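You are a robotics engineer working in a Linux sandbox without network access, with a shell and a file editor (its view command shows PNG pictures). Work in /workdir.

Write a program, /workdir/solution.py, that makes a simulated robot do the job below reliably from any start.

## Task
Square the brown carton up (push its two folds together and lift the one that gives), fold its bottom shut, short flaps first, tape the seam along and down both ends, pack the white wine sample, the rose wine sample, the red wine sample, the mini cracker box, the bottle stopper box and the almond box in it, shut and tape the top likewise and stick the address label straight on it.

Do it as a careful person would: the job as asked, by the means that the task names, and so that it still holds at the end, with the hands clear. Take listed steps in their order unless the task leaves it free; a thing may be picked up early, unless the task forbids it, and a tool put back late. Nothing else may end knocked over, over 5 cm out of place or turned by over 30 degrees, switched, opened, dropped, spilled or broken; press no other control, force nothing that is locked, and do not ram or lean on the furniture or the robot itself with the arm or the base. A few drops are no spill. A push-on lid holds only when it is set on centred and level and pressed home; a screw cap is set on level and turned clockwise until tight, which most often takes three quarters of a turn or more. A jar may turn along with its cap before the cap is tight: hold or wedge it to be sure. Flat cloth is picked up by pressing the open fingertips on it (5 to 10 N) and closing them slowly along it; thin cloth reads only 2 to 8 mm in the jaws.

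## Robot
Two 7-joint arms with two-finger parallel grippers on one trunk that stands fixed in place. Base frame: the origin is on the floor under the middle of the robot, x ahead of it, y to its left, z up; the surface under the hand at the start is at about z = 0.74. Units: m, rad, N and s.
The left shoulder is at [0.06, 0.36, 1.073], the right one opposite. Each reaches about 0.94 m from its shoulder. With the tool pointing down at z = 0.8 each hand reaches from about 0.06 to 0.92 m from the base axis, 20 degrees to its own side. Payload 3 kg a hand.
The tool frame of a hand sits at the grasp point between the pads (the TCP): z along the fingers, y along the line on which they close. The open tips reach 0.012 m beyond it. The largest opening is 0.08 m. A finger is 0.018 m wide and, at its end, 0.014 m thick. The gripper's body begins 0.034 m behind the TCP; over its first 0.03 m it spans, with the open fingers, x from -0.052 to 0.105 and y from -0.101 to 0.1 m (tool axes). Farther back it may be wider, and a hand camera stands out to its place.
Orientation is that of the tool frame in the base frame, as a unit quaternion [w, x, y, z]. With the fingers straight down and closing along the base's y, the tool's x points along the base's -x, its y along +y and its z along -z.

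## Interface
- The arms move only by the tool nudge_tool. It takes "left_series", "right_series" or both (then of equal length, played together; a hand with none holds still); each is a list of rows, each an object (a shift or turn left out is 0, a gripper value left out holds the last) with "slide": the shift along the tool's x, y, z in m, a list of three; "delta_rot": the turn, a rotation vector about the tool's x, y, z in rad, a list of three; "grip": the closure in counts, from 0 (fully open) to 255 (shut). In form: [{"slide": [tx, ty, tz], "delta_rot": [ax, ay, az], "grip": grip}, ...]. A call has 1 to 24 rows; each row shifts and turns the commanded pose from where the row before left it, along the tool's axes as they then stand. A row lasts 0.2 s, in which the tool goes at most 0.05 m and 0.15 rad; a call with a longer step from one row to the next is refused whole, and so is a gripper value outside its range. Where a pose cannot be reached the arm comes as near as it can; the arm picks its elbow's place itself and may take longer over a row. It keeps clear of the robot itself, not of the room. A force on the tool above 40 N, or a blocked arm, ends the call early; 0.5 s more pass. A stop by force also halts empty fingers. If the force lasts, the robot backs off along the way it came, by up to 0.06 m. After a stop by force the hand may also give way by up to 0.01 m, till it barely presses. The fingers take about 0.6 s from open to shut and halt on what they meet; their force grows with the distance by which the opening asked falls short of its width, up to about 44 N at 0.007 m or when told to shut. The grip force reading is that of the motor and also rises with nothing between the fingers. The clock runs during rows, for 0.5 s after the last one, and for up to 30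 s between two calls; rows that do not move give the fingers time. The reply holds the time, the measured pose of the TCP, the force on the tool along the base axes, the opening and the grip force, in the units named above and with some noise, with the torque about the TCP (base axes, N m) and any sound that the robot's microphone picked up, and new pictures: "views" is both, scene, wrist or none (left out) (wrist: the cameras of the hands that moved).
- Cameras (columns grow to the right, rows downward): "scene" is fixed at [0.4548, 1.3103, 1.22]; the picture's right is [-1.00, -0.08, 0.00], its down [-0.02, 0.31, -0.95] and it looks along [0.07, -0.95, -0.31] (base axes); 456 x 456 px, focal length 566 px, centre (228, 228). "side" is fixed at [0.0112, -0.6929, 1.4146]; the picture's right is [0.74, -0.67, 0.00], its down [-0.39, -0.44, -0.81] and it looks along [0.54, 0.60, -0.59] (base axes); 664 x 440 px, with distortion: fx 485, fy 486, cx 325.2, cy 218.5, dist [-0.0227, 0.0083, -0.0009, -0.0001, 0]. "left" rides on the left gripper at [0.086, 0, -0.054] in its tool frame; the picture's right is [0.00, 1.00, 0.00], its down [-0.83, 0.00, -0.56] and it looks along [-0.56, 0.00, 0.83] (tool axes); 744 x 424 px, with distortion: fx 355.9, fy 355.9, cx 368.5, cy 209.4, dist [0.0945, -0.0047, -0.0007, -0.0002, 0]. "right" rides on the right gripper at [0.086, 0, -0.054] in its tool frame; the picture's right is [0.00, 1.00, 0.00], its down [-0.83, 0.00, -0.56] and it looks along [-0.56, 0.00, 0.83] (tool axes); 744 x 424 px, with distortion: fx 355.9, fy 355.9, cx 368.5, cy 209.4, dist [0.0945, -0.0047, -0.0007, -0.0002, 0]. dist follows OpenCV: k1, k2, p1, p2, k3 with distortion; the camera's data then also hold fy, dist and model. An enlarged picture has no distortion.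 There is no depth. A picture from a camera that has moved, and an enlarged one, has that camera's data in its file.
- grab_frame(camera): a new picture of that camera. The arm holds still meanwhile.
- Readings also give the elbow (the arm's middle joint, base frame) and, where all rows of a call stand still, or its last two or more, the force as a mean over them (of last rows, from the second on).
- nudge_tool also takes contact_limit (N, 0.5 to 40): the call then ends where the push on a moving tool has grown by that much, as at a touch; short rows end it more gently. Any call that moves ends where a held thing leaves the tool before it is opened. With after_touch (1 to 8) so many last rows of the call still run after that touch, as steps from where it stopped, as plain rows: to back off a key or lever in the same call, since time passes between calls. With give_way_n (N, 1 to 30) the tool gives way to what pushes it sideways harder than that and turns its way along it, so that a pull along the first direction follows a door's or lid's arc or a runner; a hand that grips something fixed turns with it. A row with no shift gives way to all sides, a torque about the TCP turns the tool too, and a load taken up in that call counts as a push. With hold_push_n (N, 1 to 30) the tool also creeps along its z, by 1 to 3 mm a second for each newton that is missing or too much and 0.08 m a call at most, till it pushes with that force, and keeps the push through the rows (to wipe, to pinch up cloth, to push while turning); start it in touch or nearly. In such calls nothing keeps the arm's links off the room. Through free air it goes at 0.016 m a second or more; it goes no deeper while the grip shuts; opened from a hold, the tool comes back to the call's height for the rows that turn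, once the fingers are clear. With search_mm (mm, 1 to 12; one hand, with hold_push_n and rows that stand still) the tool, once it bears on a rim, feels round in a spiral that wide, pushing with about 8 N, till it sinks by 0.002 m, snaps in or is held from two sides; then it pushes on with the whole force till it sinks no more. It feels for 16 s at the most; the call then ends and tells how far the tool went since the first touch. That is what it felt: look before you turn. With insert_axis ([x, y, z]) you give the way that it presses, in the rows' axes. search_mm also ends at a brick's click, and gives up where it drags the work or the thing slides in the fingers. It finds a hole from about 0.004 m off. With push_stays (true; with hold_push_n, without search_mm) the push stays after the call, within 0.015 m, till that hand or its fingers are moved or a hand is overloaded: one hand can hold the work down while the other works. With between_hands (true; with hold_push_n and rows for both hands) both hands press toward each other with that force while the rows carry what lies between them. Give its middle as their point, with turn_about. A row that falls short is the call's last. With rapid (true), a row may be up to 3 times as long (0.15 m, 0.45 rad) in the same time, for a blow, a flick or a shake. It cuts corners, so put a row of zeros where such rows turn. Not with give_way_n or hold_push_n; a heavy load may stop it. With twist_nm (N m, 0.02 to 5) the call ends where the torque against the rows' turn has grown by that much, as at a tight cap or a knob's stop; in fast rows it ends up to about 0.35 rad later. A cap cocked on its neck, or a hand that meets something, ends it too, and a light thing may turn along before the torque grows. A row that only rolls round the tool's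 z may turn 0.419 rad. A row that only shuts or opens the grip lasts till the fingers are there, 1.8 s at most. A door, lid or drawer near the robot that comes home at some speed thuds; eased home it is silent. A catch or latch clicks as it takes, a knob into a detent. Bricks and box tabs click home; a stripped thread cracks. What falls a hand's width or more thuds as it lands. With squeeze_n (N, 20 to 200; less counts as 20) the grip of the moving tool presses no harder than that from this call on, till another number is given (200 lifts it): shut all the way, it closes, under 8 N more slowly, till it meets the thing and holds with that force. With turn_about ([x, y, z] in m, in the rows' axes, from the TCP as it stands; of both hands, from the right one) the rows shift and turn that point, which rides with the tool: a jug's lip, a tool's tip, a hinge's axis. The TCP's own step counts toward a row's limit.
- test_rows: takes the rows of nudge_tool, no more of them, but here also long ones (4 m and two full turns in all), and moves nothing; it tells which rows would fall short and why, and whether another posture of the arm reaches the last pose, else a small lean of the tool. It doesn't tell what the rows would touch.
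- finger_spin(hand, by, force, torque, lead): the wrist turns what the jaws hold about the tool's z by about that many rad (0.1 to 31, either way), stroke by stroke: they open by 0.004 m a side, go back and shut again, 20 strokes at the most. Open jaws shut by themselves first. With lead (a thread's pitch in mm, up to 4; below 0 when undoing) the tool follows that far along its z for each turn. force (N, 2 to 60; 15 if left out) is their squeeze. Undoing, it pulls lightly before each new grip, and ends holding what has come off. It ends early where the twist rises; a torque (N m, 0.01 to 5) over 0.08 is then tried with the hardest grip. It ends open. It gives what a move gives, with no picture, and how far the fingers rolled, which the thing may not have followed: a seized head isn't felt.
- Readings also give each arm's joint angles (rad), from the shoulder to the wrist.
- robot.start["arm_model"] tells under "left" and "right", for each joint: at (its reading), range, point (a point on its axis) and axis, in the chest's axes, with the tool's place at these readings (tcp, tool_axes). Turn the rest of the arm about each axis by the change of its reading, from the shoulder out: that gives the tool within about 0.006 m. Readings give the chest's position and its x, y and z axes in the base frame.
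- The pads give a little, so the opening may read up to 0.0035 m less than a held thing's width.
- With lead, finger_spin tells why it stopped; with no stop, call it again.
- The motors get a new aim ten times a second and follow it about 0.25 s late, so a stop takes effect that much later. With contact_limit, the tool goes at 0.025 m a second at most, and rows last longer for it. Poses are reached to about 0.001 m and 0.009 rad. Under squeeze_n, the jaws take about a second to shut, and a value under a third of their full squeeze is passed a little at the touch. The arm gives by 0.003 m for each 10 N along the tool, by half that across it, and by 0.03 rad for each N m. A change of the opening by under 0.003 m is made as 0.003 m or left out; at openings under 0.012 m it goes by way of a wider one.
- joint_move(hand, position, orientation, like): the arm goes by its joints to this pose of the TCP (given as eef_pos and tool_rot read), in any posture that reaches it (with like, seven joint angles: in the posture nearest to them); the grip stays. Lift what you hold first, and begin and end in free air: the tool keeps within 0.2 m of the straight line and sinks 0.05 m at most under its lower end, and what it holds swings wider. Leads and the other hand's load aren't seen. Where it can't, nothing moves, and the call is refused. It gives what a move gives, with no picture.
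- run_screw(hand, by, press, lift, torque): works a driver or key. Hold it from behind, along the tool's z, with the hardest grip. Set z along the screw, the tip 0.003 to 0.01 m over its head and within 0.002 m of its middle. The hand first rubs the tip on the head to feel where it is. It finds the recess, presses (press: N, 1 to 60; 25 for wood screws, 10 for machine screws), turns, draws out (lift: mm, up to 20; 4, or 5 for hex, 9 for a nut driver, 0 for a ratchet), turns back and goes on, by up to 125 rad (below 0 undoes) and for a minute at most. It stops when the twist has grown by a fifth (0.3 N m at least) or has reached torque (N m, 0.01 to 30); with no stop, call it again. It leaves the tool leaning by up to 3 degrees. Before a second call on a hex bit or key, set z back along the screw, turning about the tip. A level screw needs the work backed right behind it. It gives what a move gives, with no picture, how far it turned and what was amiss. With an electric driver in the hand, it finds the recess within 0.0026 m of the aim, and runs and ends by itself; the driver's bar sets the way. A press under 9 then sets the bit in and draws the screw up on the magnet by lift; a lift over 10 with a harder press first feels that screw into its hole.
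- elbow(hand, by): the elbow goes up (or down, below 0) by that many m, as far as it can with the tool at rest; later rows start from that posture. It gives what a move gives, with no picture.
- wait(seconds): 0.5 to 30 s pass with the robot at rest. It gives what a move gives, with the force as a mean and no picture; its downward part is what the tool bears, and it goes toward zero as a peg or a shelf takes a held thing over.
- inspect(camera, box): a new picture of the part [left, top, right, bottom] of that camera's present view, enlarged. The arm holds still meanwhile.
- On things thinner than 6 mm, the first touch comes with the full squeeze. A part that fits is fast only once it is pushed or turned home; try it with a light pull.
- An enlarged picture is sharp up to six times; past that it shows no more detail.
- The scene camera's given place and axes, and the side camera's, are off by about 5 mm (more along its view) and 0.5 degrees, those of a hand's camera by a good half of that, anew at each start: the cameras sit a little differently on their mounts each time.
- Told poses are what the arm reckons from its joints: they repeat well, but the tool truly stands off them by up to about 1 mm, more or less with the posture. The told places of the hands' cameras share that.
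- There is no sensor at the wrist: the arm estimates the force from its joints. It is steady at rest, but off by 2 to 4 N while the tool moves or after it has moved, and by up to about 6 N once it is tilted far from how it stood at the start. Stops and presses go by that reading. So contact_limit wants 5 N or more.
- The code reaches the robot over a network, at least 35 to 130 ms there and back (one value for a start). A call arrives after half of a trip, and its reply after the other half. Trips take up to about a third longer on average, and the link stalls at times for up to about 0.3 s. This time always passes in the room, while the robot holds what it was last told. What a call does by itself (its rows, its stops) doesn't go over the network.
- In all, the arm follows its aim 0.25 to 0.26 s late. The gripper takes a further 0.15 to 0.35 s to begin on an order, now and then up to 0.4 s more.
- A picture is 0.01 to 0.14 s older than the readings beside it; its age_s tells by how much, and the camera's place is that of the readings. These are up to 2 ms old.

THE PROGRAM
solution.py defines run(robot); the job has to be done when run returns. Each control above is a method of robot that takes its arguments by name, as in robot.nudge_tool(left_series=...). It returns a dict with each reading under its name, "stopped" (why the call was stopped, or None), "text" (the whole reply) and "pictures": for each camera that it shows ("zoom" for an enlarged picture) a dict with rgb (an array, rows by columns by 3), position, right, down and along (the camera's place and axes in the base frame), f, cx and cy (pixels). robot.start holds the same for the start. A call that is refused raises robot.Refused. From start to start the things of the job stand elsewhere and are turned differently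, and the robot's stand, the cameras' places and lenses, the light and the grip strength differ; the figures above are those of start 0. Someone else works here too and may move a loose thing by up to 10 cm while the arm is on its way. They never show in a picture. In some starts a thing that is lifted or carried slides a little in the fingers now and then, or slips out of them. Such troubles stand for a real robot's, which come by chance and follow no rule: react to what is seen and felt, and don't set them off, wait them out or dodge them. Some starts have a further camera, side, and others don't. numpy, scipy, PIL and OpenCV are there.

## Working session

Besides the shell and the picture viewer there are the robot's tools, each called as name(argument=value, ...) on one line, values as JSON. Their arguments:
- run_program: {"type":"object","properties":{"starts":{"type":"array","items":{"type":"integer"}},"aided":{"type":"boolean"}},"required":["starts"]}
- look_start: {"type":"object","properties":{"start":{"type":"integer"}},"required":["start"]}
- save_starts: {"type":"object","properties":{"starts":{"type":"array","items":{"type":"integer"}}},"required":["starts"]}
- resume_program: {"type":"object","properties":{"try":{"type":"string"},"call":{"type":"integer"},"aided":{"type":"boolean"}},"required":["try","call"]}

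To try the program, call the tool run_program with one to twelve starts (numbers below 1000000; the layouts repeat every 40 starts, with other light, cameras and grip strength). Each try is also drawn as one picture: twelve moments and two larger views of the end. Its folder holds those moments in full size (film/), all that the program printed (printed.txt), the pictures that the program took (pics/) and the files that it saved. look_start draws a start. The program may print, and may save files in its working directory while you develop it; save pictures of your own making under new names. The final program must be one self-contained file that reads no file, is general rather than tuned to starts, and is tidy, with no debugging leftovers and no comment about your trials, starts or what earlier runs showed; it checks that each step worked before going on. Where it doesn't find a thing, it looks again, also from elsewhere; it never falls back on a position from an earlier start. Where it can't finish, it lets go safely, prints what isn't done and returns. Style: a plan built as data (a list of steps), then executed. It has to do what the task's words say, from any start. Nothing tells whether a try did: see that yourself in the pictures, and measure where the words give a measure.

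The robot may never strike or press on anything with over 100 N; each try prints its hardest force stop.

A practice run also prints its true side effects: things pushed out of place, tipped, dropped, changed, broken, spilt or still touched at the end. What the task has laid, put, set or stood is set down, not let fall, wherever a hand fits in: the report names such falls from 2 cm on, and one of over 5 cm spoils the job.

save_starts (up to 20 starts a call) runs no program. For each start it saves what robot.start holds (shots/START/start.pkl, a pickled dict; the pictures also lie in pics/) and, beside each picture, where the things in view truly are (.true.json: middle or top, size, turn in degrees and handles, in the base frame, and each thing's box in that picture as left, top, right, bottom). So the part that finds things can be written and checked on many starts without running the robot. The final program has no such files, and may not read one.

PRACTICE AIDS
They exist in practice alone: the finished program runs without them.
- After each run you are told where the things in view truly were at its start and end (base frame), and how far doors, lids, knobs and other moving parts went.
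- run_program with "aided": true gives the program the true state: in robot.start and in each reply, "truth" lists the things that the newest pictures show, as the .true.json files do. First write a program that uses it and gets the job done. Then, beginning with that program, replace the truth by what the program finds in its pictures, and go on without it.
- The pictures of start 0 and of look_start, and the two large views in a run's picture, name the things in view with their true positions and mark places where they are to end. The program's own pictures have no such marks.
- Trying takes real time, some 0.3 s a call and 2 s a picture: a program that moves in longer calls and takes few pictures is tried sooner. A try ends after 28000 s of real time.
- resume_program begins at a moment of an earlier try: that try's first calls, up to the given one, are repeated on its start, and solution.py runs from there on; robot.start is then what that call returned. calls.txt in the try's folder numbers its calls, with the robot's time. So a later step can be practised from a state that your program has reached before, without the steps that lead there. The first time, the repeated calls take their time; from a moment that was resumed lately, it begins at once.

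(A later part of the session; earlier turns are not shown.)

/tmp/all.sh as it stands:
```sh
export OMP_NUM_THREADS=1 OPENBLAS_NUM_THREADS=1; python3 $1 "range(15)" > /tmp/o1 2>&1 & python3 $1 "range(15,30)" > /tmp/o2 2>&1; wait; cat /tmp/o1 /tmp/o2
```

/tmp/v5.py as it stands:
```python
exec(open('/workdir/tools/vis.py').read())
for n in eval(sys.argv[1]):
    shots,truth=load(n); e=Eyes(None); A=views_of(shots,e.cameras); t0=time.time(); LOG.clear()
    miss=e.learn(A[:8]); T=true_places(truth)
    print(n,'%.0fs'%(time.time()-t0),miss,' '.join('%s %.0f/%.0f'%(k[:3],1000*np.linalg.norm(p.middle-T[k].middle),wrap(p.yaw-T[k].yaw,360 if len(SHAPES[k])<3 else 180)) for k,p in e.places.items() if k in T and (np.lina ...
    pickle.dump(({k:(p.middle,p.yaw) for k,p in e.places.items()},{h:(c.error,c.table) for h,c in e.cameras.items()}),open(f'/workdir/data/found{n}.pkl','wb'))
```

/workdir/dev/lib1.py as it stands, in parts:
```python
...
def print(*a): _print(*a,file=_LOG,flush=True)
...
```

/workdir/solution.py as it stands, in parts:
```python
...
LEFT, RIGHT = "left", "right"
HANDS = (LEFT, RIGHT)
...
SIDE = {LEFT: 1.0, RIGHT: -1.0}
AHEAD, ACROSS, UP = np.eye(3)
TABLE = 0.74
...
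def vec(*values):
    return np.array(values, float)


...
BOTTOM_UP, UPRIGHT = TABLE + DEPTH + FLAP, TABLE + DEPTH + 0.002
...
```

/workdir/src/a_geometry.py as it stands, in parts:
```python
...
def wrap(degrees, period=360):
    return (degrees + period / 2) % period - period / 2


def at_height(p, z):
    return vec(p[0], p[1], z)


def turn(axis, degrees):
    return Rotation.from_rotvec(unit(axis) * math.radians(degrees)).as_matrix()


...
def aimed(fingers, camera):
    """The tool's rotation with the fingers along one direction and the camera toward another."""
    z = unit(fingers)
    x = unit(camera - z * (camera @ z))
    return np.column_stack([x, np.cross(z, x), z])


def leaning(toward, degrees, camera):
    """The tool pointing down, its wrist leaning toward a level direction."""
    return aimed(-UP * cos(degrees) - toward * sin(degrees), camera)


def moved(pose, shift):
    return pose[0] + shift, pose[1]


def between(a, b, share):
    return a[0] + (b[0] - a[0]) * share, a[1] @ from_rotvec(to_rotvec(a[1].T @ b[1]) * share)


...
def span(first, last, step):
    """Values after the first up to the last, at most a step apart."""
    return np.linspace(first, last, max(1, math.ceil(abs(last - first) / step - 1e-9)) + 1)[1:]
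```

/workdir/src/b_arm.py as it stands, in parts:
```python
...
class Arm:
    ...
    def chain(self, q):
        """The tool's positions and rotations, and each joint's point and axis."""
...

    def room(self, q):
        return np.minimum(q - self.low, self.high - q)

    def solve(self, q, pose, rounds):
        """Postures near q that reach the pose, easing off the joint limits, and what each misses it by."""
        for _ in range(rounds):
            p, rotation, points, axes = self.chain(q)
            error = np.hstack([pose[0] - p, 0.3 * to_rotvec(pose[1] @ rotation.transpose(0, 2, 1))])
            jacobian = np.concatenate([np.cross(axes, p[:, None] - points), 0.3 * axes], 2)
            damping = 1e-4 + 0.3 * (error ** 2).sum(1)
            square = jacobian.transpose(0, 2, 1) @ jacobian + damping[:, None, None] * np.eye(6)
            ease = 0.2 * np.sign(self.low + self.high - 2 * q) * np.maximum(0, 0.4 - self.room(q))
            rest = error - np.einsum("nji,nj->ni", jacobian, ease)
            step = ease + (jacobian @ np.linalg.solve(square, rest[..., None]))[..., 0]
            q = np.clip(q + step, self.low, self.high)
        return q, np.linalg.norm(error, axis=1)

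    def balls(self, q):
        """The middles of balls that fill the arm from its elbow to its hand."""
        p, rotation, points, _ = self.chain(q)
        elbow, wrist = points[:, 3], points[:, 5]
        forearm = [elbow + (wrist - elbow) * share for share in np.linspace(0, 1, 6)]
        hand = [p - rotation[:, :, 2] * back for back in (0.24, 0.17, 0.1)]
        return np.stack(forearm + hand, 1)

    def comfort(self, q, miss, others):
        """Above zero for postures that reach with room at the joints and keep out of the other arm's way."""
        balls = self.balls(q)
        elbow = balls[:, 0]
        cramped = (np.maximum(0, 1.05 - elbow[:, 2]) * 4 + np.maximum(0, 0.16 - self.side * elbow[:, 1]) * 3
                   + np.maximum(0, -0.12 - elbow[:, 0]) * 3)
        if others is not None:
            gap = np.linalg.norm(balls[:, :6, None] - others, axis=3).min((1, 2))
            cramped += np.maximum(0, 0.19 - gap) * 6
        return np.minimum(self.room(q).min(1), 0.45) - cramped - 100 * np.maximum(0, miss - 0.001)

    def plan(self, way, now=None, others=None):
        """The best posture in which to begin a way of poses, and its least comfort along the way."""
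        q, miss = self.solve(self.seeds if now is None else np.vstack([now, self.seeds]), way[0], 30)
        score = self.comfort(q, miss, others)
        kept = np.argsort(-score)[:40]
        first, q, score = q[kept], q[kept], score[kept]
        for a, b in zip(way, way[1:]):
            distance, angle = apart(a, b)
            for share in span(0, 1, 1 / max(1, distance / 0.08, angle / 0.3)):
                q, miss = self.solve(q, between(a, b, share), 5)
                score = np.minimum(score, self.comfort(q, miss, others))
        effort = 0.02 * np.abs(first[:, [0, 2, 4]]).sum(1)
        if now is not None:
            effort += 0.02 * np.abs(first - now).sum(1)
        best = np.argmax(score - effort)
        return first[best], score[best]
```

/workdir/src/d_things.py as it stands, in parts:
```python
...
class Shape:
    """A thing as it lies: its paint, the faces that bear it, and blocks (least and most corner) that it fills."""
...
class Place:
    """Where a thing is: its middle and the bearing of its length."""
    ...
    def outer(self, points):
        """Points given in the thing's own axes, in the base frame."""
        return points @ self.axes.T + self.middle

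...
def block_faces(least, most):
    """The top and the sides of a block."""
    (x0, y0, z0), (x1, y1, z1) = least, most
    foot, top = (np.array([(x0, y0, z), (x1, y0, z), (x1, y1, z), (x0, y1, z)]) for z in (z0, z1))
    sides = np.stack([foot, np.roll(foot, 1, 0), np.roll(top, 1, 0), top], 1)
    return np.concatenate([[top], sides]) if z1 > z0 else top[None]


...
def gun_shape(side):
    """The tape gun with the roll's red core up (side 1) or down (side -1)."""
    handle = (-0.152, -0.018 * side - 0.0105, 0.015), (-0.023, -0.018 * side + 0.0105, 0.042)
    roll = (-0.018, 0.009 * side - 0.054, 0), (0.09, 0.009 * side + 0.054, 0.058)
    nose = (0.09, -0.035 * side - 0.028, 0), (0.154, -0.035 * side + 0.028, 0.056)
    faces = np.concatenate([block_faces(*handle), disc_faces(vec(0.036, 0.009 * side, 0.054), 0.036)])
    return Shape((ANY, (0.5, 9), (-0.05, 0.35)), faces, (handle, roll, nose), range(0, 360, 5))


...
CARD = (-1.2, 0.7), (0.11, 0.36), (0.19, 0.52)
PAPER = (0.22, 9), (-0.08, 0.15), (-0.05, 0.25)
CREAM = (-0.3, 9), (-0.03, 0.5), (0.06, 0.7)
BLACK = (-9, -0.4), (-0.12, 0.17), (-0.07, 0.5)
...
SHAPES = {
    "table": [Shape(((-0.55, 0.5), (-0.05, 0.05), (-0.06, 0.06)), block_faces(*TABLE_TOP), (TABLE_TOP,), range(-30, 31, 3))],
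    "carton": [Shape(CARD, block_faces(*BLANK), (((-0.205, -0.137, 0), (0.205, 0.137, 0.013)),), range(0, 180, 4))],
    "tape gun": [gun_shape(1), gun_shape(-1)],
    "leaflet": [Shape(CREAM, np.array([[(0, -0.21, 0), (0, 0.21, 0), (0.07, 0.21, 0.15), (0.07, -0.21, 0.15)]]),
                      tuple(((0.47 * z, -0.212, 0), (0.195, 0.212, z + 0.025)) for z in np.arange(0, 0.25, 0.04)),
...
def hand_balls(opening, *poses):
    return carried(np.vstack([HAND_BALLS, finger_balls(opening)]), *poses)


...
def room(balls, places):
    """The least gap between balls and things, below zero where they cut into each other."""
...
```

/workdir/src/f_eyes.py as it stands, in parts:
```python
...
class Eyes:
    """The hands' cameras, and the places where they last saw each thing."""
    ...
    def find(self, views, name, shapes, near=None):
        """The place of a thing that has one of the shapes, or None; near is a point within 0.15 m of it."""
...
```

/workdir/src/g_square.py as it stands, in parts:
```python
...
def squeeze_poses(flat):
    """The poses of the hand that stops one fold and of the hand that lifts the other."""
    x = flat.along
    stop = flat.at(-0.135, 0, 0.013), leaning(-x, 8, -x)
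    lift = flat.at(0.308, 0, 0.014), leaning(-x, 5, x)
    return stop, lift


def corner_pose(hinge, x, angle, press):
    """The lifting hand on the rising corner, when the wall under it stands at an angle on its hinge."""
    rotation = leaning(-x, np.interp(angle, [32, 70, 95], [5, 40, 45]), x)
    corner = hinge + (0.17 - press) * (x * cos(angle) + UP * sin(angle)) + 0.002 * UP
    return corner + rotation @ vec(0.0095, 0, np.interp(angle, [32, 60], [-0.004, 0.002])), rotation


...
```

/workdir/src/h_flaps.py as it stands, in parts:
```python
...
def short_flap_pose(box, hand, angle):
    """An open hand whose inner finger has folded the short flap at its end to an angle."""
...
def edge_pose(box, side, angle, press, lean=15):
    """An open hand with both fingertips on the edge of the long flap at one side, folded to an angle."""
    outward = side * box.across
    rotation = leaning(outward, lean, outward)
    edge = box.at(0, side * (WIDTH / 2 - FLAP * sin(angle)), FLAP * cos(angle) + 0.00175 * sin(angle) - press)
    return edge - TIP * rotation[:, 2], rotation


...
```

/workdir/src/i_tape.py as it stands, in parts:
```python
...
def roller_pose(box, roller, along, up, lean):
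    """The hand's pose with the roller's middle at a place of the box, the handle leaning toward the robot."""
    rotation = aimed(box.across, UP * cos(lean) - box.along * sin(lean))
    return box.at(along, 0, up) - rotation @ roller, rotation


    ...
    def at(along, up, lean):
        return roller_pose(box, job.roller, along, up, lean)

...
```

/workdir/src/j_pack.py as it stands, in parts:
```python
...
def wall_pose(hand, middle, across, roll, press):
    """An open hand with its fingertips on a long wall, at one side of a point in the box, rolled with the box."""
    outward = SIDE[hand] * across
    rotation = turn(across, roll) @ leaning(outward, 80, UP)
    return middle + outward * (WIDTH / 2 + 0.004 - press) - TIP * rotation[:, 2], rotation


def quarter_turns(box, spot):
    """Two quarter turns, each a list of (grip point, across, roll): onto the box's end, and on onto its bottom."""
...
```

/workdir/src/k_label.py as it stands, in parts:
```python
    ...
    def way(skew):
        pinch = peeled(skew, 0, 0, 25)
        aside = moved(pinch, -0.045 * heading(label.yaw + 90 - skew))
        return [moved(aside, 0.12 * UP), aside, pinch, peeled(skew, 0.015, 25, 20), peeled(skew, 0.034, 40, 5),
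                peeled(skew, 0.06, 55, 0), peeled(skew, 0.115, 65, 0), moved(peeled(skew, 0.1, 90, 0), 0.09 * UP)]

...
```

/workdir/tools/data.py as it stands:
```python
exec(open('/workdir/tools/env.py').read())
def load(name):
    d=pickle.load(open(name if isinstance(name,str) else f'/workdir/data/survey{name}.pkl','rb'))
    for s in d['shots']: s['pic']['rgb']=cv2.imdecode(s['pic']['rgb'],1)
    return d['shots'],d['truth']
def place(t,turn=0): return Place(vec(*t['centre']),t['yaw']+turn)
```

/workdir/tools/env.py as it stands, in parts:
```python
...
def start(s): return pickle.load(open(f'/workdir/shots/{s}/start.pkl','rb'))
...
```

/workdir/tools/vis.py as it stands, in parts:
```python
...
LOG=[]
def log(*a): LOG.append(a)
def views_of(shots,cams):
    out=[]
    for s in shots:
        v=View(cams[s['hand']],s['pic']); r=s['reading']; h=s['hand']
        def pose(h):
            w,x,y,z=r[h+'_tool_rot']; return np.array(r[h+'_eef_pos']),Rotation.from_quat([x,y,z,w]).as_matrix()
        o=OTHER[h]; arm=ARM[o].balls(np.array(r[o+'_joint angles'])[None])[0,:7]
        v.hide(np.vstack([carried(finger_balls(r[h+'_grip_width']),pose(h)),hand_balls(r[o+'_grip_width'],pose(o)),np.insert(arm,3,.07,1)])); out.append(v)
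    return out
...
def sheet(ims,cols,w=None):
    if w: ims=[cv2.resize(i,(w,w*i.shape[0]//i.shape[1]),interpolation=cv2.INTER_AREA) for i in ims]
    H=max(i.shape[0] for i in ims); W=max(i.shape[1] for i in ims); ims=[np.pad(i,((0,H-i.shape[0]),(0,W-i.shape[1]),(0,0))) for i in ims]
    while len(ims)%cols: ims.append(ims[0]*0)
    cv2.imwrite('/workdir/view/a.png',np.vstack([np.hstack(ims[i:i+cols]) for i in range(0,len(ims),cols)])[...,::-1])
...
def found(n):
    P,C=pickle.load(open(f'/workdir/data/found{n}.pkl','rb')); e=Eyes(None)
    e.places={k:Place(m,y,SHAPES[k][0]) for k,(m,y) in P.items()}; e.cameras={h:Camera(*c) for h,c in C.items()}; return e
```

View /workdir/view/a.png

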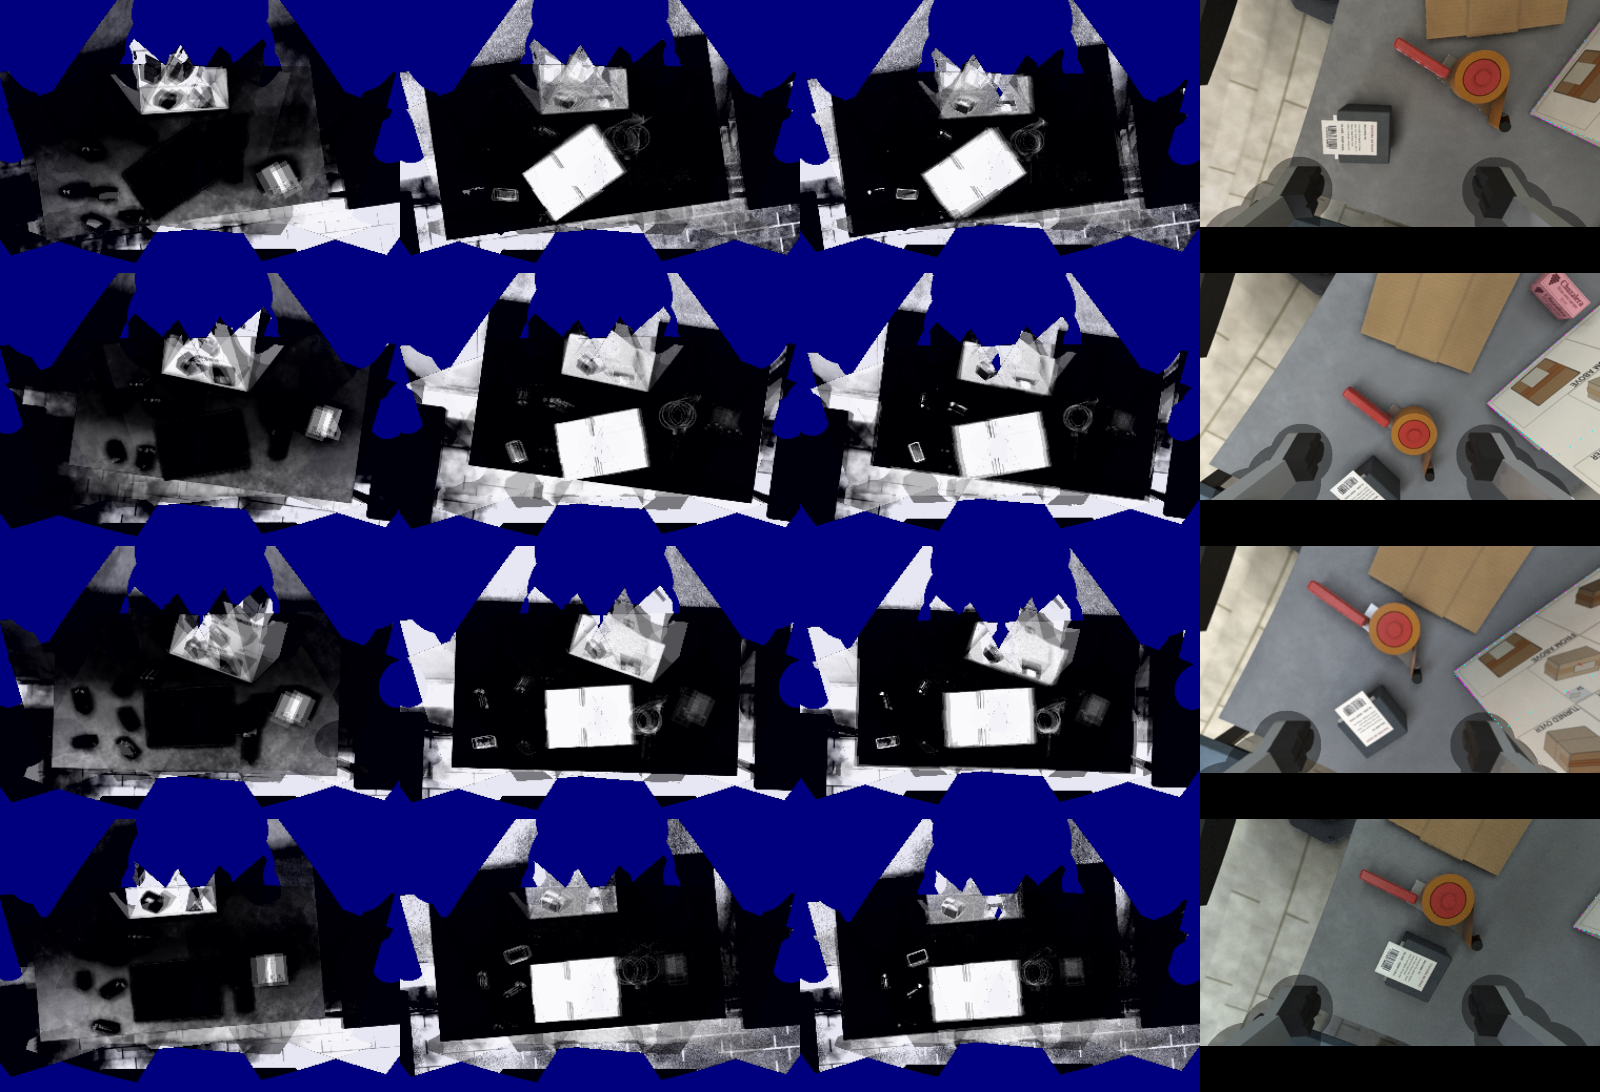

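```bash
cd /workdir && python3 - <<'E'
p='/workdir/src/d_things.py'; s=open(p).read()
s=s.replace("CREAM = (-0.3, 9), (-0.03, 0.5), (0.06, 0.7)","CREAM = (0.05, 9), (-0.04, 0.2), (0.03, 0.3)")
s=s.replace('''[Shape(CREAM, np.array([[(0, -0.21, 0), (0, 0.21, 0), (0.07, 0.21, 0.15), (0.07, -0.21, 0.15)]]),''','''[Shape((CREAM, CARD),
                      np.array([[(x, -0.21, 0), (x, 0.21, 0), (0.092, 0.21, 0.195), (0.092, -0.21, 0.195)] for x in (0, 0.185)]),''')
open(p,'w').write(s)
E
cat >> /tmp/v5.py <<'E'
    out=[]
    for v,s in list(zip(A,shots))[8:]:
        k={'gun':'tape gun'}.get(s['tag'],s['tag']); LOG.clear(); p=e.find([v],k,SHAPES[k],e.places[k].middle)
        out.append(k[:3]+(' none' if p is None else ' %.0f/%.0f%s'%(1000*np.linalg.norm(p.middle-T[k].middle),wrap(p.yaw-T[k].yaw,180),'' if p.shape is SHAPES[k][0] else '!%d'%SHAPES[k].index(p.shape)))+'('+LOG[0][2][-2:]+')')
    print('     ',*out)
E
sh /tmp/all.sh /tmp/v5.py | paste - - | sed 's/  */ /g;s/-0(/0(/g'
```

```text
0 8s [] bot 4/-2 | lea53:82 bot48:54	 tap 3/0(00) lab 1/0(00) whi 1/0(00) ros 1/0(00) red 1/0(97) min 1/0(00) bot 6/-1(77) alm 1/1(99)
1 7s [] | lea49:1.00 bot57:81	 tap 1/0(00) lab 0/0(99) whi 1/0(00) ros 0/0(00) red 0/0(00) min 0/0(00) bot 1/-1(85) alm 1/0(00)
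2 7s [] | lea53:94 bot56:91	 tap 2/0(00) lab 1/0(00) whi 0/0(99) ros 1/0(00) red 1/0(90) min 0/1(00) bot 2/0(73) alm 1/0(00)
3 8s [] | lea47:73 bot71:91	 tap 1/0(00) lab 1/0(00) whi 0/0(00) ros 1/0(00) red 1/0(98) min 0/0(00) bot 1/0(96) alm 0/0(00)
4 8s [] tap 3/-0 | lea57:90 min43:56 bot58:86	 tap 3/0(00) lab 2/0(99) whi 0/0(00) ros 1/0(00) red 0/1(79) min 2/0(98) bot 1/0(98) alm 1/0(00)
5 8s [] car 4/1 | lea36:83 bot63:90	 tap 1/0(00) lab 1/0(00) whi 2/0(00) ros 4/0(00) red 4/0(96) min 3/0(99) bot 2/1(97) alm 3/0(00)
6 8s [] | lea41:71 bot72:90	 tap 3/0(00) lab 1/0(00) whi 3/0(00) ros 3/1(84) red 2/0(00) min 3/0(00) bot 3/0(84) alm 2/0(00)
7 8s [] tap 3/0 lab 3/0 bot 5/7 | lea51:71 bot40:54	 tap 3/0(00) lab 3/0(00) whi 0/0(00) ros 2/0(00) red 0/1(00) min 1/0(96) bot 1/1(83) alm 1/0(00)
8 8s [] | lea56:83 bot65:91	 tap 2/-1(00) lab 2/0(00) whi 1/0(00) ros 1/0(00) red 0/0(97) min 1/-1(00) bot 1/0(99) alm 2/1(00)
9 8s [] | lea46:88 bot64:74	 tap 3/0(00) lab 3/0(00) whi 0/0(00) ros 0/0(89) red 1/0(00) min 0/0(00) bot 0/0(71) alm 0/0(99)
10 8s [] | lea52:81 bot76:98	 tap 1/0(00) lab 2/0(00) whi 1/0(00) ros 1/0(00) red 1/1(98) min 2/0(00) bot 2/-1(89) alm 1/0(99)
11 7s [] | lea53:82 bot71:84	 tap 2/0(00) lab 0/0(99) whi 1/0(00) ros 1/0(00) red 0/0(00) min 1/0(00) bot 1/0(87) alm 1/0(91)
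12 7s [] | lea51:94 bot46:63	 tap 2/0(00) lab 2/0(00) whi 1/0(00) ros 2/0(00) red 1/0(00) min 1/0(00) bot 1/0(96) alm 1/0(00)
13 7s [] | lea49:99 bot52:83	 tap 1/0(00) lab 1/0(00) whi 1/0(00) ros 1/0(00) red 1/0(00) min 1/0(00) bot 1/0(93) alm 1/0(00)
14 7s [] | lea46:86 bot72:95	 tap 2/0(00) lab 1/0(00) whi 1/0(00) ros 0/0(00) red 0/1(92) min 1/1(00) bot 0/0(91) alm 0/0(00)
15 8s [] | lea36:99 bot63:88	 tap 1/0(00) lab 0/0(00) whi 2/1(00) ros 2/0(98) red 2/0(00) min 2/1(00) bot 2/1(95) alm 1/-1(00)
16 8s [] bot 5/0 | lea52:84 bot56:74	 tap 1/0(00) lab 1/0(00) whi 0/-1(00) ros 1/0(00) red 1/0(00) min 1/0(00) bot 3/2(80) alm 0/0(94)
17 7s [] | lea45:97 bot71:87	 tap 1/0(00) lab 0/0(00) whi 2/0(00) ros 2/0(00) red 1/0(76) min 1/0(00) bot 1/-1(97) alm 1/-1(00)
18 7s [] | lea52:61 bot66:83	 tap 2/0(00) lab 1/0(00) whi 1/0(00) ros 1/1(00) red 0/0(00) min 1/0(00) bot 1/0(91) alm 1/0(99)
19 8s [] | lea45:63 bot70:91	 tap 2/0(00) lab 1/0(00) whi 1/0(00) ros 1/0(00) red 0/0(00) min 0/0(00) bot 0/-1(99) alm 1/0(00)
20 8s [] | lea49:89 bot72:96	 tap 1/-1(00) lab 1/0(00) whi 1/0(00) ros 2/0(00) red 1/-1(80) min 4/-0!1(79) bot 2/0(99) alm 1/0(00)
21 8s [] | lea30:78 bot62:74	 tap 3/0(00) lab 1/0(00) whi 0/0(00) ros 0/0(00) red 1/0(84) min 0/-1(81) bot 0/0(79) alm 1/0(98)
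22 8s [] bot 2/6 | lea44:90 bot73:88	 tap 1/0(00) lab 1/0(00) whi 1/0(00) ros 2/0(00) red 1/0(99) min 1/0(00) bot 0/0(73) alm 1/0(00)
23 8s [] | lea48:96 bot76:87	 tap 1/0(00) lab 0/0(00) whi 1/0(00) ros 0/0(00) red 1/0(00) min 1/0(98) bot 1/-1(75) alm 1/0(98)
24 8s [] | lea49:89 bot67:97	 tap 1/0(00) lab 1/0(00) whi 0/0(00) ros 0/0(94) red 1/0(00) min 1/0(00) bot 1/0(72) alm 1/-1(00)
25 8s [] | lea46:85 bot60:78	 tap 1/0(00) lab 1/0(00) whi 0/-1(00) ros 1/0(00) red 0/-1(79) min 2/0(00) bot 6/6(82) alm 0/1(00)
26 7s [] lea 3/0 | lea52:97 bot73:90	 tap 1/1(00) lab 1/0(00) whi 0/0(00) ros 1/0(00) red 2/0(99) min 1/0(00) bot 2/0(84) alm 1/0(98)
27 7s [] | lea50:87 bot70:92	 tap 1/0(00) lab 1/0(00) whi 2/0(00) ros 1/0(00) red 2/0(00) min 2/0(00) bot 2/0(88) alm 2/0(00)
28 7s [] | lea49:91 bot52:70	 tap 1/0(00) lab 0/0(00) whi 0/0(00) ros 1/0(00) red 0/0(00) min 0/0(00) bot 1/0(85) alm 0/0(00)
29 7s [] car 3/0 | lea43:79 bot75:92	 
```

```bash
cd /workdir
cat dev/x_wrist.py | head -20; cat > /tmp/p0.py <<'E'
exec(open('/workdir/tools/vis.py').read())
for h in HANDS:
    a=ARM[h]; p,R,P,X=a.chain(np.array(start(0)[h+'_joint angles'])[None]); print(h,R[0].T@(P[0,5]-p[0]),R[0].T@X[0,5],a.low,a.high)
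e=found(3); print({k:(p.middle[:2].round(3).tolist(),round(p.yaw)) for k,p in e.places.items()})
spot=Place(vec(.56,.02,UPRIGHT),0); box=Place(vec(.54,0,BOTTOM_UP),0)
for st in sum(quarter_turns(box,spot),[]):
    print(['%.3f'%room(hand_balls(.08,wall_pose(RIGHT,*st,pr)),[e.places['tape gun']]) for pr in (0,-.03)],end=' ')
ims=[]
def plot(places,title='',extra=(),balls=None,k=260):
    im=np.full((int(1.0*k),int(1.6*k),3),255,np.uint8); f=lambda p:np.int32(np.c_[(0.8-p[:,1])*k,(1.2-p[:,0])*k])
    for x in (0.3,0.6,0.9): cv2.polylines(im,[f(np.array([[x,-1],[x,1]]))],False,(225,225,225))
    for y in (-.6,-.3,0,.3,.6): cv2.polylines(im,[f(np.array([[0,y],[2,y]]))],False,(225,225,225))
    for n,p in list(places.items())+list(extra):
        for b in p.shape.blocks: cv2.polylines(im,[f(p.outer(block_faces(*b)[0]))],True,{'carton':(200,100,0),'tape gun':(255,0,0),'label':(0,0,0),'table':(120,120,120),'leaflet':(150,150,150)}.get(n,(0,150,0)),1,cv2.LINE_AA)
        if n=='carton': cv2.polylines(im,[f(np.array([p.at(.2,-.13),p.at(.2,.13)]))],False,(0,0,255),2)
    cv2.putText(im,str(title),(3,14),0,0.5,(0,0,0)); return im
sheet([plot(found(n).places,n,k=230) for n in range(30)],5)
E
python3 /tmp/p0.py
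```

```text
def exp(job):
    rig = job.rig; out = []
    c = CAMS['scene']; log(c['position'], c['along'], c['f'])
    P = c['position'] + c['along'] * 0.62; P[2] = 0.95; log(P)
    v = unit(at_height(c['along'], 0)); s = np.cross(UP, v)
    for cam in (s, -s, v):
        try: rig.swing(RIGHT, (P, aimed(-UP, cam)))
        except Trouble as t: log(t); continue
        zoom('scene', P + 0.13 * UP, 0.2)
        out.append((rig.joints(RIGHT), rig.pose(RIGHT)))
    pickle.dump(out, open('out.pkl', 'wb'))
left [ 0.087 -0.015 -0.207] [0.172 0.985 0.   ] [-2.862 -1.728 -2.862  0.105 -2.862 -0.576 -3.648] [2.862 1.728 2.862 3.037 2.862 3.124 2.077]
right [ 0.072 -0.051 -0.207] [0.578 0.816 0.   ] [-2.862 -1.728 -2.862  0.105 -2.862 -0.576 -3.648] [2.862 1.728 2.862 3.037 2.862 3.124 2.077]
{'table': ([0.792, 0.11], 5), 'carton': ([0.581, 0.113], -85), 'tape gun': ([0.625, -0.189], 5), 'leaflet': ([0.937, 0.123], 5), 'label': ([0.654, -0.343], 5), 'mini cracker box': ([0.739, 0.389], 109), 'white wine sample': ([0.406, 0.441], 78), 'red wine sample': ([0.584, 0.409], 122), 'rose wine sample': ([0.774, 0.521], 79), 'almond box': ([0.81, 0.28], 84), 'bottle stopper box': ([0.624, 0.544], 5)}
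['0.077', '0.066'] ['0.173', '0.168'] ['0.159', '0.159'] ['0.104', '0.104'] ['0.036', '0.036'] ['0.037', '0.036'] ['0.104', '0.103'] ['0.141', '0.138'] ['0.147', '0.147'] ['-0.015', '-0.015'] 
```

View /workdir/view/a.png

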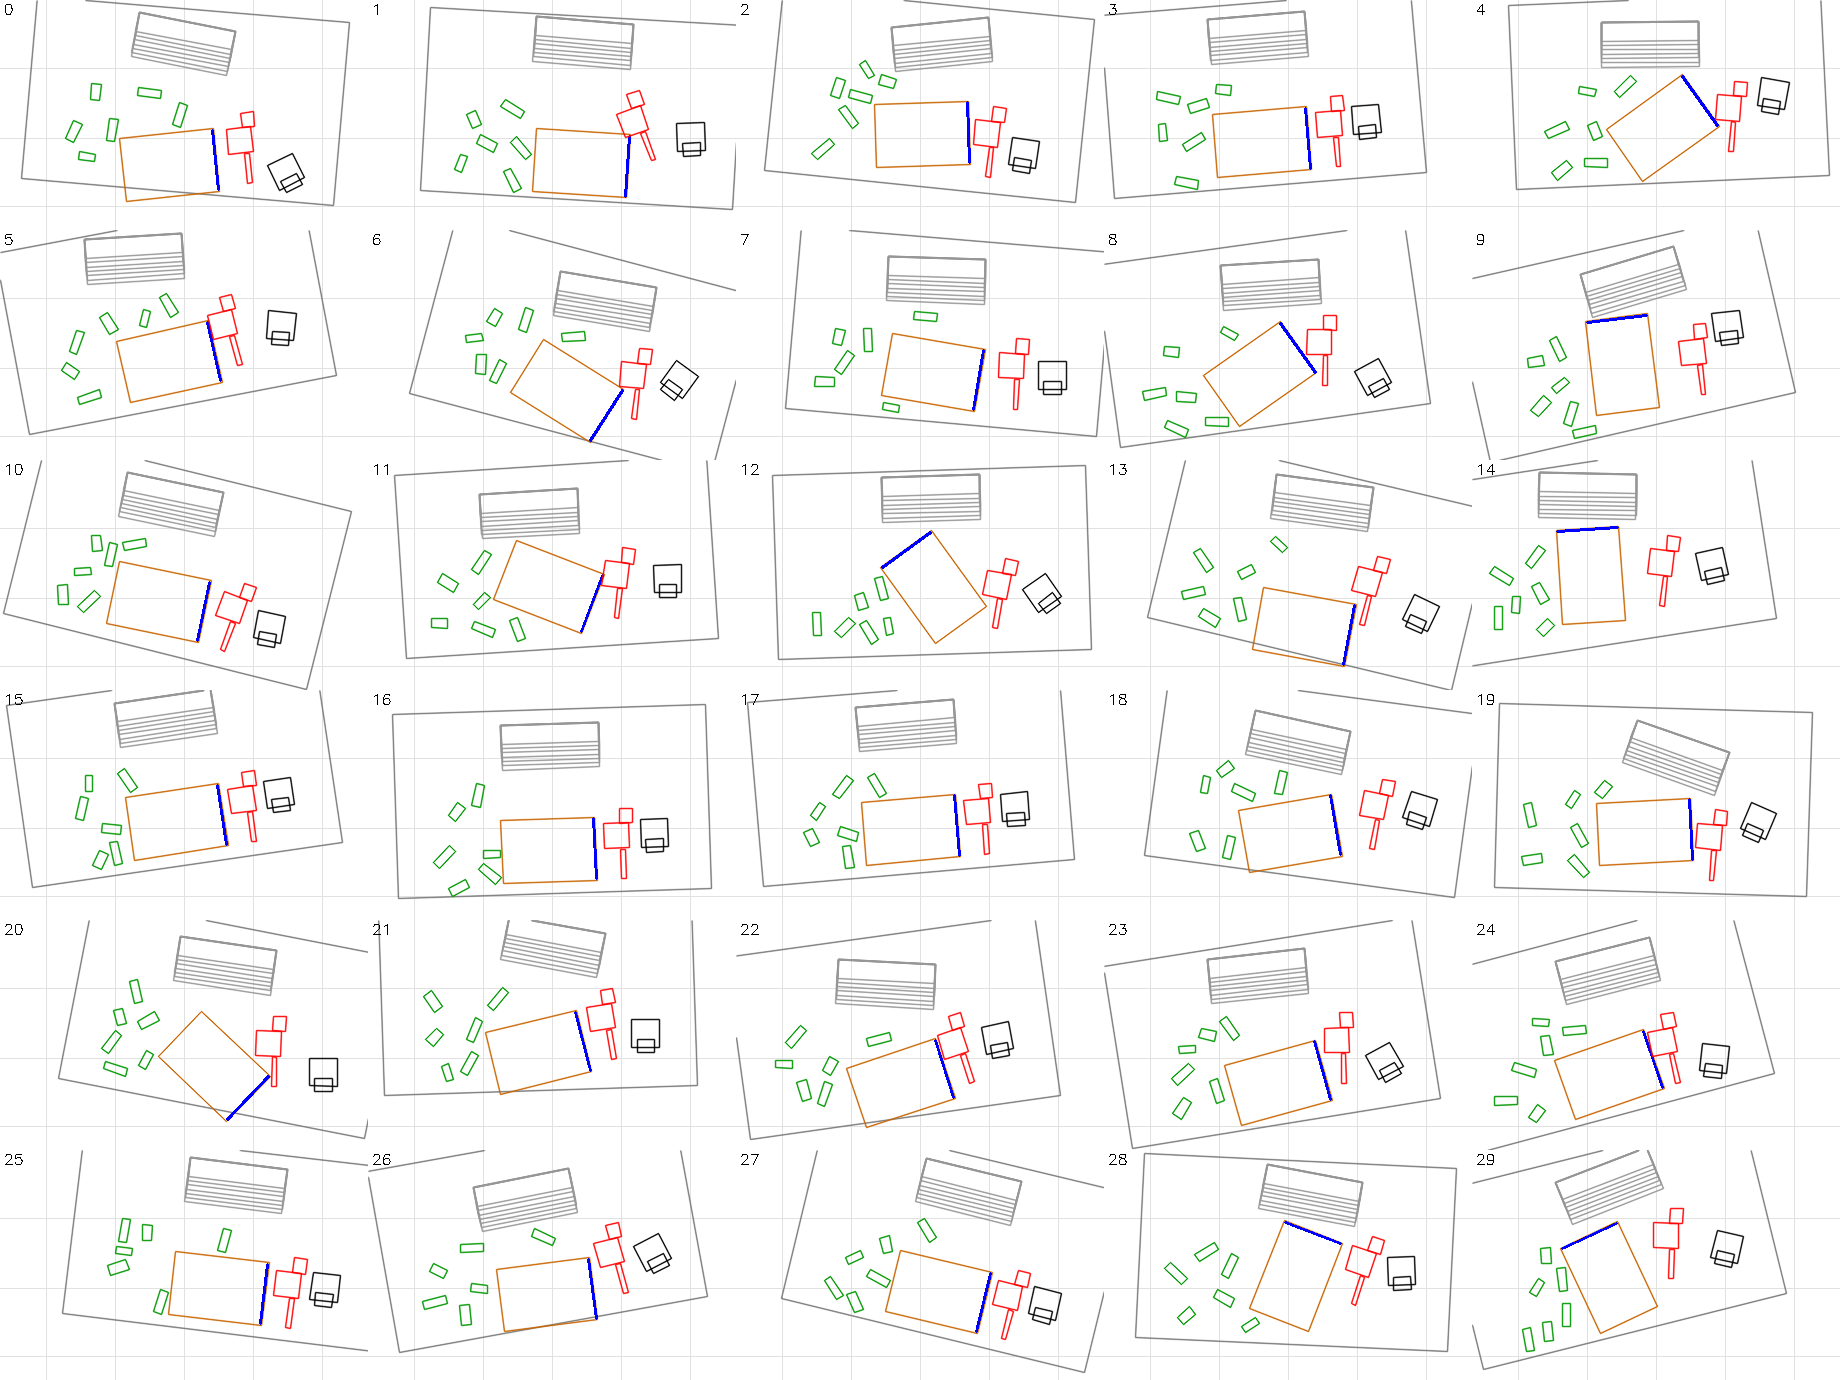

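```bash
cd /workdir && cat > /tmp/p1.py <<'E'
exec(open('/workdir/tools/vis.py').read())
def c(h,way,others=None):
    q,s=ARM[h].plan(way,None,others); return s,q
def d(s): return '.' if s<0 else str(min(9,int(s*20)))
def square(b):
    flat=Place(b.at(-.085),b.yaw); x=flat.along; stop,lift=squeeze_poses(flat); hinge=flat.at(.12,0,.003)
    s1,q=c(LEFT,[stop,(stop[0]+.025*UP,leaning(-x,20,-x))])
    s2,_=c(RIGHT,[lift]+[corner_pose(hinge+sl*x,x,a,0) for a,sl in((32,0),(70,.017),(104,.045),(134,.091))],ARM[LEFT].balls(q[None])[0])
    tube=Place(b.at(.03,0,.17),b.yaw); y=tube.across
    grasp=tube.at(0,-.115),aimed(y,x)
    tip=lambda a:(grasp[0]+UP*np.interp(a,[0,20,50,90],[.06,.14,.2,.16])+y*.1*a/90,turn(-x,a)@grasp[1])
    s3,_=c(RIGHT,[(grasp[0]-.06*y+.12*UP,turn(-x,40)@grasp[1]),moved(grasp,-.05*y),grasp,tip(20),tip(50),tip(90)])
    return d(s1)+d(s2)+d(s3)
def boxed(b):
    r=''
    B=[Place(at_height(b.middle,z),b.yaw) for z in (BOTTOM_UP,UPRIGHT)]
    r+=d(min(c(h,[short_flap_pose(k,h,a) for k in B for a in(-15,122)])[0] for h in HANDS))
    r+=d(min(c(h,[edge_pose(k,SIDE[h],a,0) for k in B for a in(0,88)])[0] for h in HANDS))
    ROL=vec(-.177,-.0325,.014); w=.1345
    r+=d(min(c(RIGHT,[roller_pose(k,ROL,*a) for a in((w+.03,.04,0),(w+.03,-.055,0),(w,.002,-10),(.03,.01,8),(-.12,.01,48),(-w,-.057,55),(-w-.025,-.057,37))])[0] for k in B))
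    st=sum(quarter_turns(*B),[])
    r+=d(min(c(h,[wall_pose(h,*s,0) for s in st])[0] for h in HANDS))
    return r
f,yaws=(square,(-120,-100,-80,-60,-40,-20,0)) if sys.argv[1]=='s' else (boxed,(-30,-15,0,15))
ys=(.3,.24,.18,.12,.06,0,-.06,-.12); print(ys)
for yaw in yaws:
    for x in (.66,.6,.54,.48): print(yaw,x,*[f(Place(vec(x,y,TABLE),yaw)) for y in ys],flush=True)
E
export OMP_NUM_THREADS=1 OPENBLAS_NUM_THREADS=1; time (python3 /tmp/p1.py s >/tmp/o1 2>&1 & python3 /tmp/p1.py b >/tmp/o2 2>&1; wait); cat /tmp/o1 /tmp/o2
```

```text
(0.3, 0.24, 0.18, 0.12, 0.06, 0, -0.06, -0.12)
-120 0.66 9.. 9.. 9.4 9.7 9.9 9.9 999 999
-120 0.6 9.. 9.. 9.4 9.6 9.8 999 999 999
-120 0.54 9.. 9.0 9.3 9.5 987 998 999 989
-120 0.48 9.. 9.1 9.3 955 986 978 969 958
-100 0.66 9.. 9.. 9.9 9.9 9.9 989 999 997
-100 0.6 9.. 9.7 9.8 9.9 979 999 998 995
-100 0.54 9.. 9.6 9.7 9.8 999 999 996 992
-100 0.48 9.3 9.5 9.6 968 989 988 984 981
-80 0.66 9.. 9.. 9.6 9.9 979 997 994 990
-80 0.6 9.. 9.7 9.9 9.9 989 996 993 991
-80 0.54 9.. 9.9 9.9 989 997 994 991 99.
-80 0.48 9.7 8.9 8.9 739 865 982 99. 99.
-60 0.66 9.. 9.. 9.. 95. 98. 98. 98. 98.
-60 0.6 9.. 9.. 9.3 990 98. 99. 98. 99.
-60 0.54 8.. 7.6 715 753 890 99. 99. 99.
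-60 0.48 5.7 538 777 685 792 89. 99. 99.
-40 0.66 9.. 9.. 9.. 9.. 9.. 97. 98. 98.
-40 0.6 8.. 8.. 8.. 98. 98. 98. 98. 98.
-40 0.54 8.. 74. 78. 78. 86. 99. 98. 99.
-40 0.48 6.. 46. 39. 40. 55. 79. 89. 89.
-20 0.66 9.. 9.. 9.. 9.. 9.. 9.. 9.. 8..
-20 0.6 7.. 7.. 7.. 8.. 8.. 97. 88. 98.
-20 0.54 4.. 4.. 4.. 67. 78. 78. 68. 89.
-20 0.48 1.. 1.. 25. 38. 62. 79. 79. 89.
0 0.66 9.. 9.. 8.. 7.. 9.0 9.1 9.2 8.2
0 0.6 6.. 7.. 7.. 7.. 7.0 8.1 8.1 782
0 0.54 3.. 5.. 7.. 7.. 7.. 780 791 792
0 0.48 0.. 2.. 4.. 70. 68. 690 891 792
(0.3, 0.24, 0.18, 0.12, 0.06, 0, -0.06, -0.12)
-30 0.66 .... 58.. .9.. .9.. .9.. .90. .92. 795.
-30 0.6 .7.. 89.. 99.. 99.0 .9.0 99.. 79.. 692.
-30 0.54 38.. 89.. 99.. 99.. 99.0 79.3 89.2 68.0
-30 0.48 59.. 89.. 99.. 99.. 99.. 58.1 77.0 86..
-15 0.66 .... .8.. .910 .950 .970 .99. .98. .96.
-15 0.6 66.4 9905 9914 9934 .953 .973 6942 5931
-15 0.54 89.3 99.4 99.6 9907 9906 8935 6914 5903
-15 0.48 88.0 99.2 99.3 99.6 99.6 69.4 78.2 78.1
0 0.66 1... ...0 .9.1 .9.2 .9.2 .9.3 .922 .952
0 0.6 6..1 79.2 79.3 7994 1984 .965 0934 7924
0 0.54 89.4 9975 9985 9986 9966 8946 9906 99.6
0 0.48 9836 9747 9856 9865 9935 89.5 99.5 98.5
15 0.66 .... 1... .9.. .9.. .9.. .9.. .9.0 .9.0
15 0.6 2... 39.. 39.0 59.1 69.2 .9.3 .943 9964
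15 0.54 59.. 59.1 69.2 5973 6944 9925 9926 9937
15 0.48 67.2 67.3 7781 7851 7812 99.4 99.6 99.6
real	0m52.217s
user	1m16.828s
sys	0m0.080s
```

```bash
cd /workdir && cp -r src /workdir/dev/src_ctx6 && python3 - <<'E'
p='/workdir/src/b_arm.py'; s=open(p).read()
a=s.index('    def balls('); b=s.index('    def plan(')
s=s[:a]+'''    def balls(self, q):
        """The middles of balls that fill the forearm from the elbow on, the wrist's housing and the hand."""
        p, rotation, points, axes = self.chain(q)
        elbow, wrist = points[:, 3], points[:, 5]
        forearm = [elbow + (wrist - elbow) * share for share in np.linspace(0, 1, 6)]
        hand = [p - rotation[:, :, 2] * back for back in (0.24, 0.17, 0.1)]
        return np.stack(forearm + [wrist + 0.085 * axes[:, 5]] + hand, 1)

    def comfort(self, q, miss, others):
        """Above zero for postures that reach with play at the joints and keep off the table and the other arm."""
        balls = self.balls(q)[:, :7]
        elbow = balls[:, 0]
        cramped = (np.maximum(0, 1.05 - elbow[:, 2]) * 4 + np.maximum(0, 0.16 - self.side * elbow[:, 1]) * 3
                   + np.maximum(0, -0.12 - elbow[:, 0]) * 3 + np.maximum(0, TABLE + 0.125 - balls[..., 2].min(1)) * 6)
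        if others is not None:
            cramped += np.maximum(0, 0.19 - np.linalg.norm(balls[:, :6, None] - others, axis=3).min((1, 2))) * 6
        return np.minimum(self.play(q).min(1), 0.45) - cramped - 100 * np.maximum(0, miss - 0.001)

'''+s[b:]
s=s.replace('def room(self','def play(self').replace('self.room(q)','self.play(q)')
open(p,'w').write(s)
E
cat > /tmp/p2.py <<'E'
exec(open('/workdir/tools/vis.py').read())
import re
for l in open('/workdir/runs/053_start43/log.txt').readlines()+open('/workdir/runs/056_start43/log.txt').readlines()+open('/workdir/runs/059_start43/log.txt').readlines():
    if l.startswith('=='): st=l.strip()
    m=re.match(r' [\d.]+ (\w) (\[.*?\]) jm \[(.*?)\]',l)
    if m and 'pack' not in st:
        h=LEFT if m[1]=='l' else RIGHT; q=np.array(m[3].split(),float); B=ARM[h].balls(q[None])[0]; print(st,m[1],m[2],q,B[5:8,2])
def trace(h,way):
    a=ARM[h]; q,c=a.plan(way); q=q[None]; print(h,'c %.2f'%c)
    for p,n in zip([way[0]]+way,way):
        for sh in span(0,1,.1): q,m=a.solve(q,between(p,n,sh),5)
        print('  ',q[0].round(2),a.balls(q)[0][[0,5,6],2])
B=[Place(vec(.54,.1,z),0) for z in (BOTTOM_UP,UPRIGHT)]
st=sum(quarter_turns(*B),[])
for h in HANDS: trace(h,[wall_pose(h,*st[i],0) for i in (0,2,4,5,7,9)])
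E
python3 /tmp/p2.py
```

```text
== square r [ 0.601 -0.109  0.954] [ 0.48  0.29 -0.03  1.99 -0.09  0.89 -1.15] [1.165 1.158 1.195]
== square l [0.562 0.332 0.953] [-0.1   0.03  0.12  2.37  0.2   0.73 -1.61] [1.159 1.147 1.192]
== square l [0.42 0.46 1.14] [-0.62 -0.61  0.29  2.45  0.18  1.29 -0.43] [1.347 1.347 1.38 ]
== stand r [0.405 0.091 1.032] [ 1.08 -0.01 -0.05  2.32 -1.31  0.7   0.39] [1.192 1.131 1.188]
== shorts l [0.683 0.125 1.122] [-0.52  0.72  1.28  1.43 -0.68  1.5  -0.84] [1.327 1.327 1.359]
== shorts r [ 0.349 -0.175  1.122] [-0.41 -0.98  0.74  2.52  0.6   1.48  1.56] [1.331 1.331 1.363]
== longs r [ 0.534 -0.237  1.125] [-0.06 -0.25  0.21  2.22  0.34  1.14 -1.53] [1.324 1.346 1.357]
== gun r [ 0.5  -0.36  1.05] [-0.12 -0.3   0.11  2.45  0.04  0.99 -0.03] [1.257 1.257 1.29 ]
== tape l [0.527 0.128 1.065] [-1.02  0.92  1.8   2.1  -0.9   1.42  1.08] [1.272 1.272 1.305]
== tape l [0.419 0.46  1.14 ] [-0.3  -0.59  0.02  2.46  0.02  1.27 -0.28] [1.347 1.346 1.38 ]
== flip l [0.488 0.19  1.059] [-0.06 -0.11  0.01  2.55  1.48  1.45  0.18] [1.156 1.101 1.095]
== flip r [ 0.481 -0.173  1.059] [ 0.13 -0.15 -0.13  2.6   1.55  1.37  0.18] [1.154 1.208 1.092]
== flip r [ 0.42 -0.46  1.14] [-0.08 -0.59 -0.16  2.46 -0.09  1.27 -0.18] [1.344 1.345 1.377]
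== tape2 l [0.557 0.141 0.98 ] [ 0.08  0.1   0.34  2.19 -0.04  0.85  0.44] [1.191 1.19  1.224]
== tape2 l [0.42  0.461 1.14 ] [-0.9  -0.68  0.51  2.44  0.32  1.32 -0.57] [1.348 1.348 1.382]
== label r [ 0.615 -0.417  0.935] [-0.4   0.53 -0.01  1.84  0.93  1.57 -0.91] [1.086 1.133 1.037]
left c 0.45
   [-0.07  0.34 -0.01  2.5   1.53  1.43 -0.22] [1.344 1.003 0.977]
   [-0.06  0.22 -0.03  2.31  1.37  1.51  0.88] [1.364 1.098 1.05 ]
   [-0.06  0.58 -0.03  1.98  1.33  1.64  1.61] [1.291 1.016 0.971]
   [-0.12  0.41  0.03  2.35  1.64  1.53 -1.19] [1.33  1.004 0.973]
   [-0.09  0.24  0.02  2.3   1.54  1.43 -0.19] [1.36  1.089 1.041]
   [-0.07  0.71  0.01  2.    1.44  1.44  0.43] [1.259 0.945 0.909]
right c 0.41
   [ 0.22  0.41  0.2   2.38  1.97  1.19 -0.23] [1.331 1.003 1.028]
   [0.17 0.29 0.2  2.21 1.69 1.2  0.91] [1.353 1.096 1.146]
   [0.14 0.63 0.17 1.91 1.57 1.34 1.66] [1.28  1.013 1.062]
   [ 0.21  0.47  0.16  2.25  2.03  1.3  -1.22] [1.318 1.005 1.034]
   [ 0.19  0.32  0.19  2.19  1.88  1.14 -0.2 ] [1.348 1.089 1.136]
   [0.18 0.77 0.16 1.9  1.71 1.18 0.46] [1.244 0.944 0.981]
```

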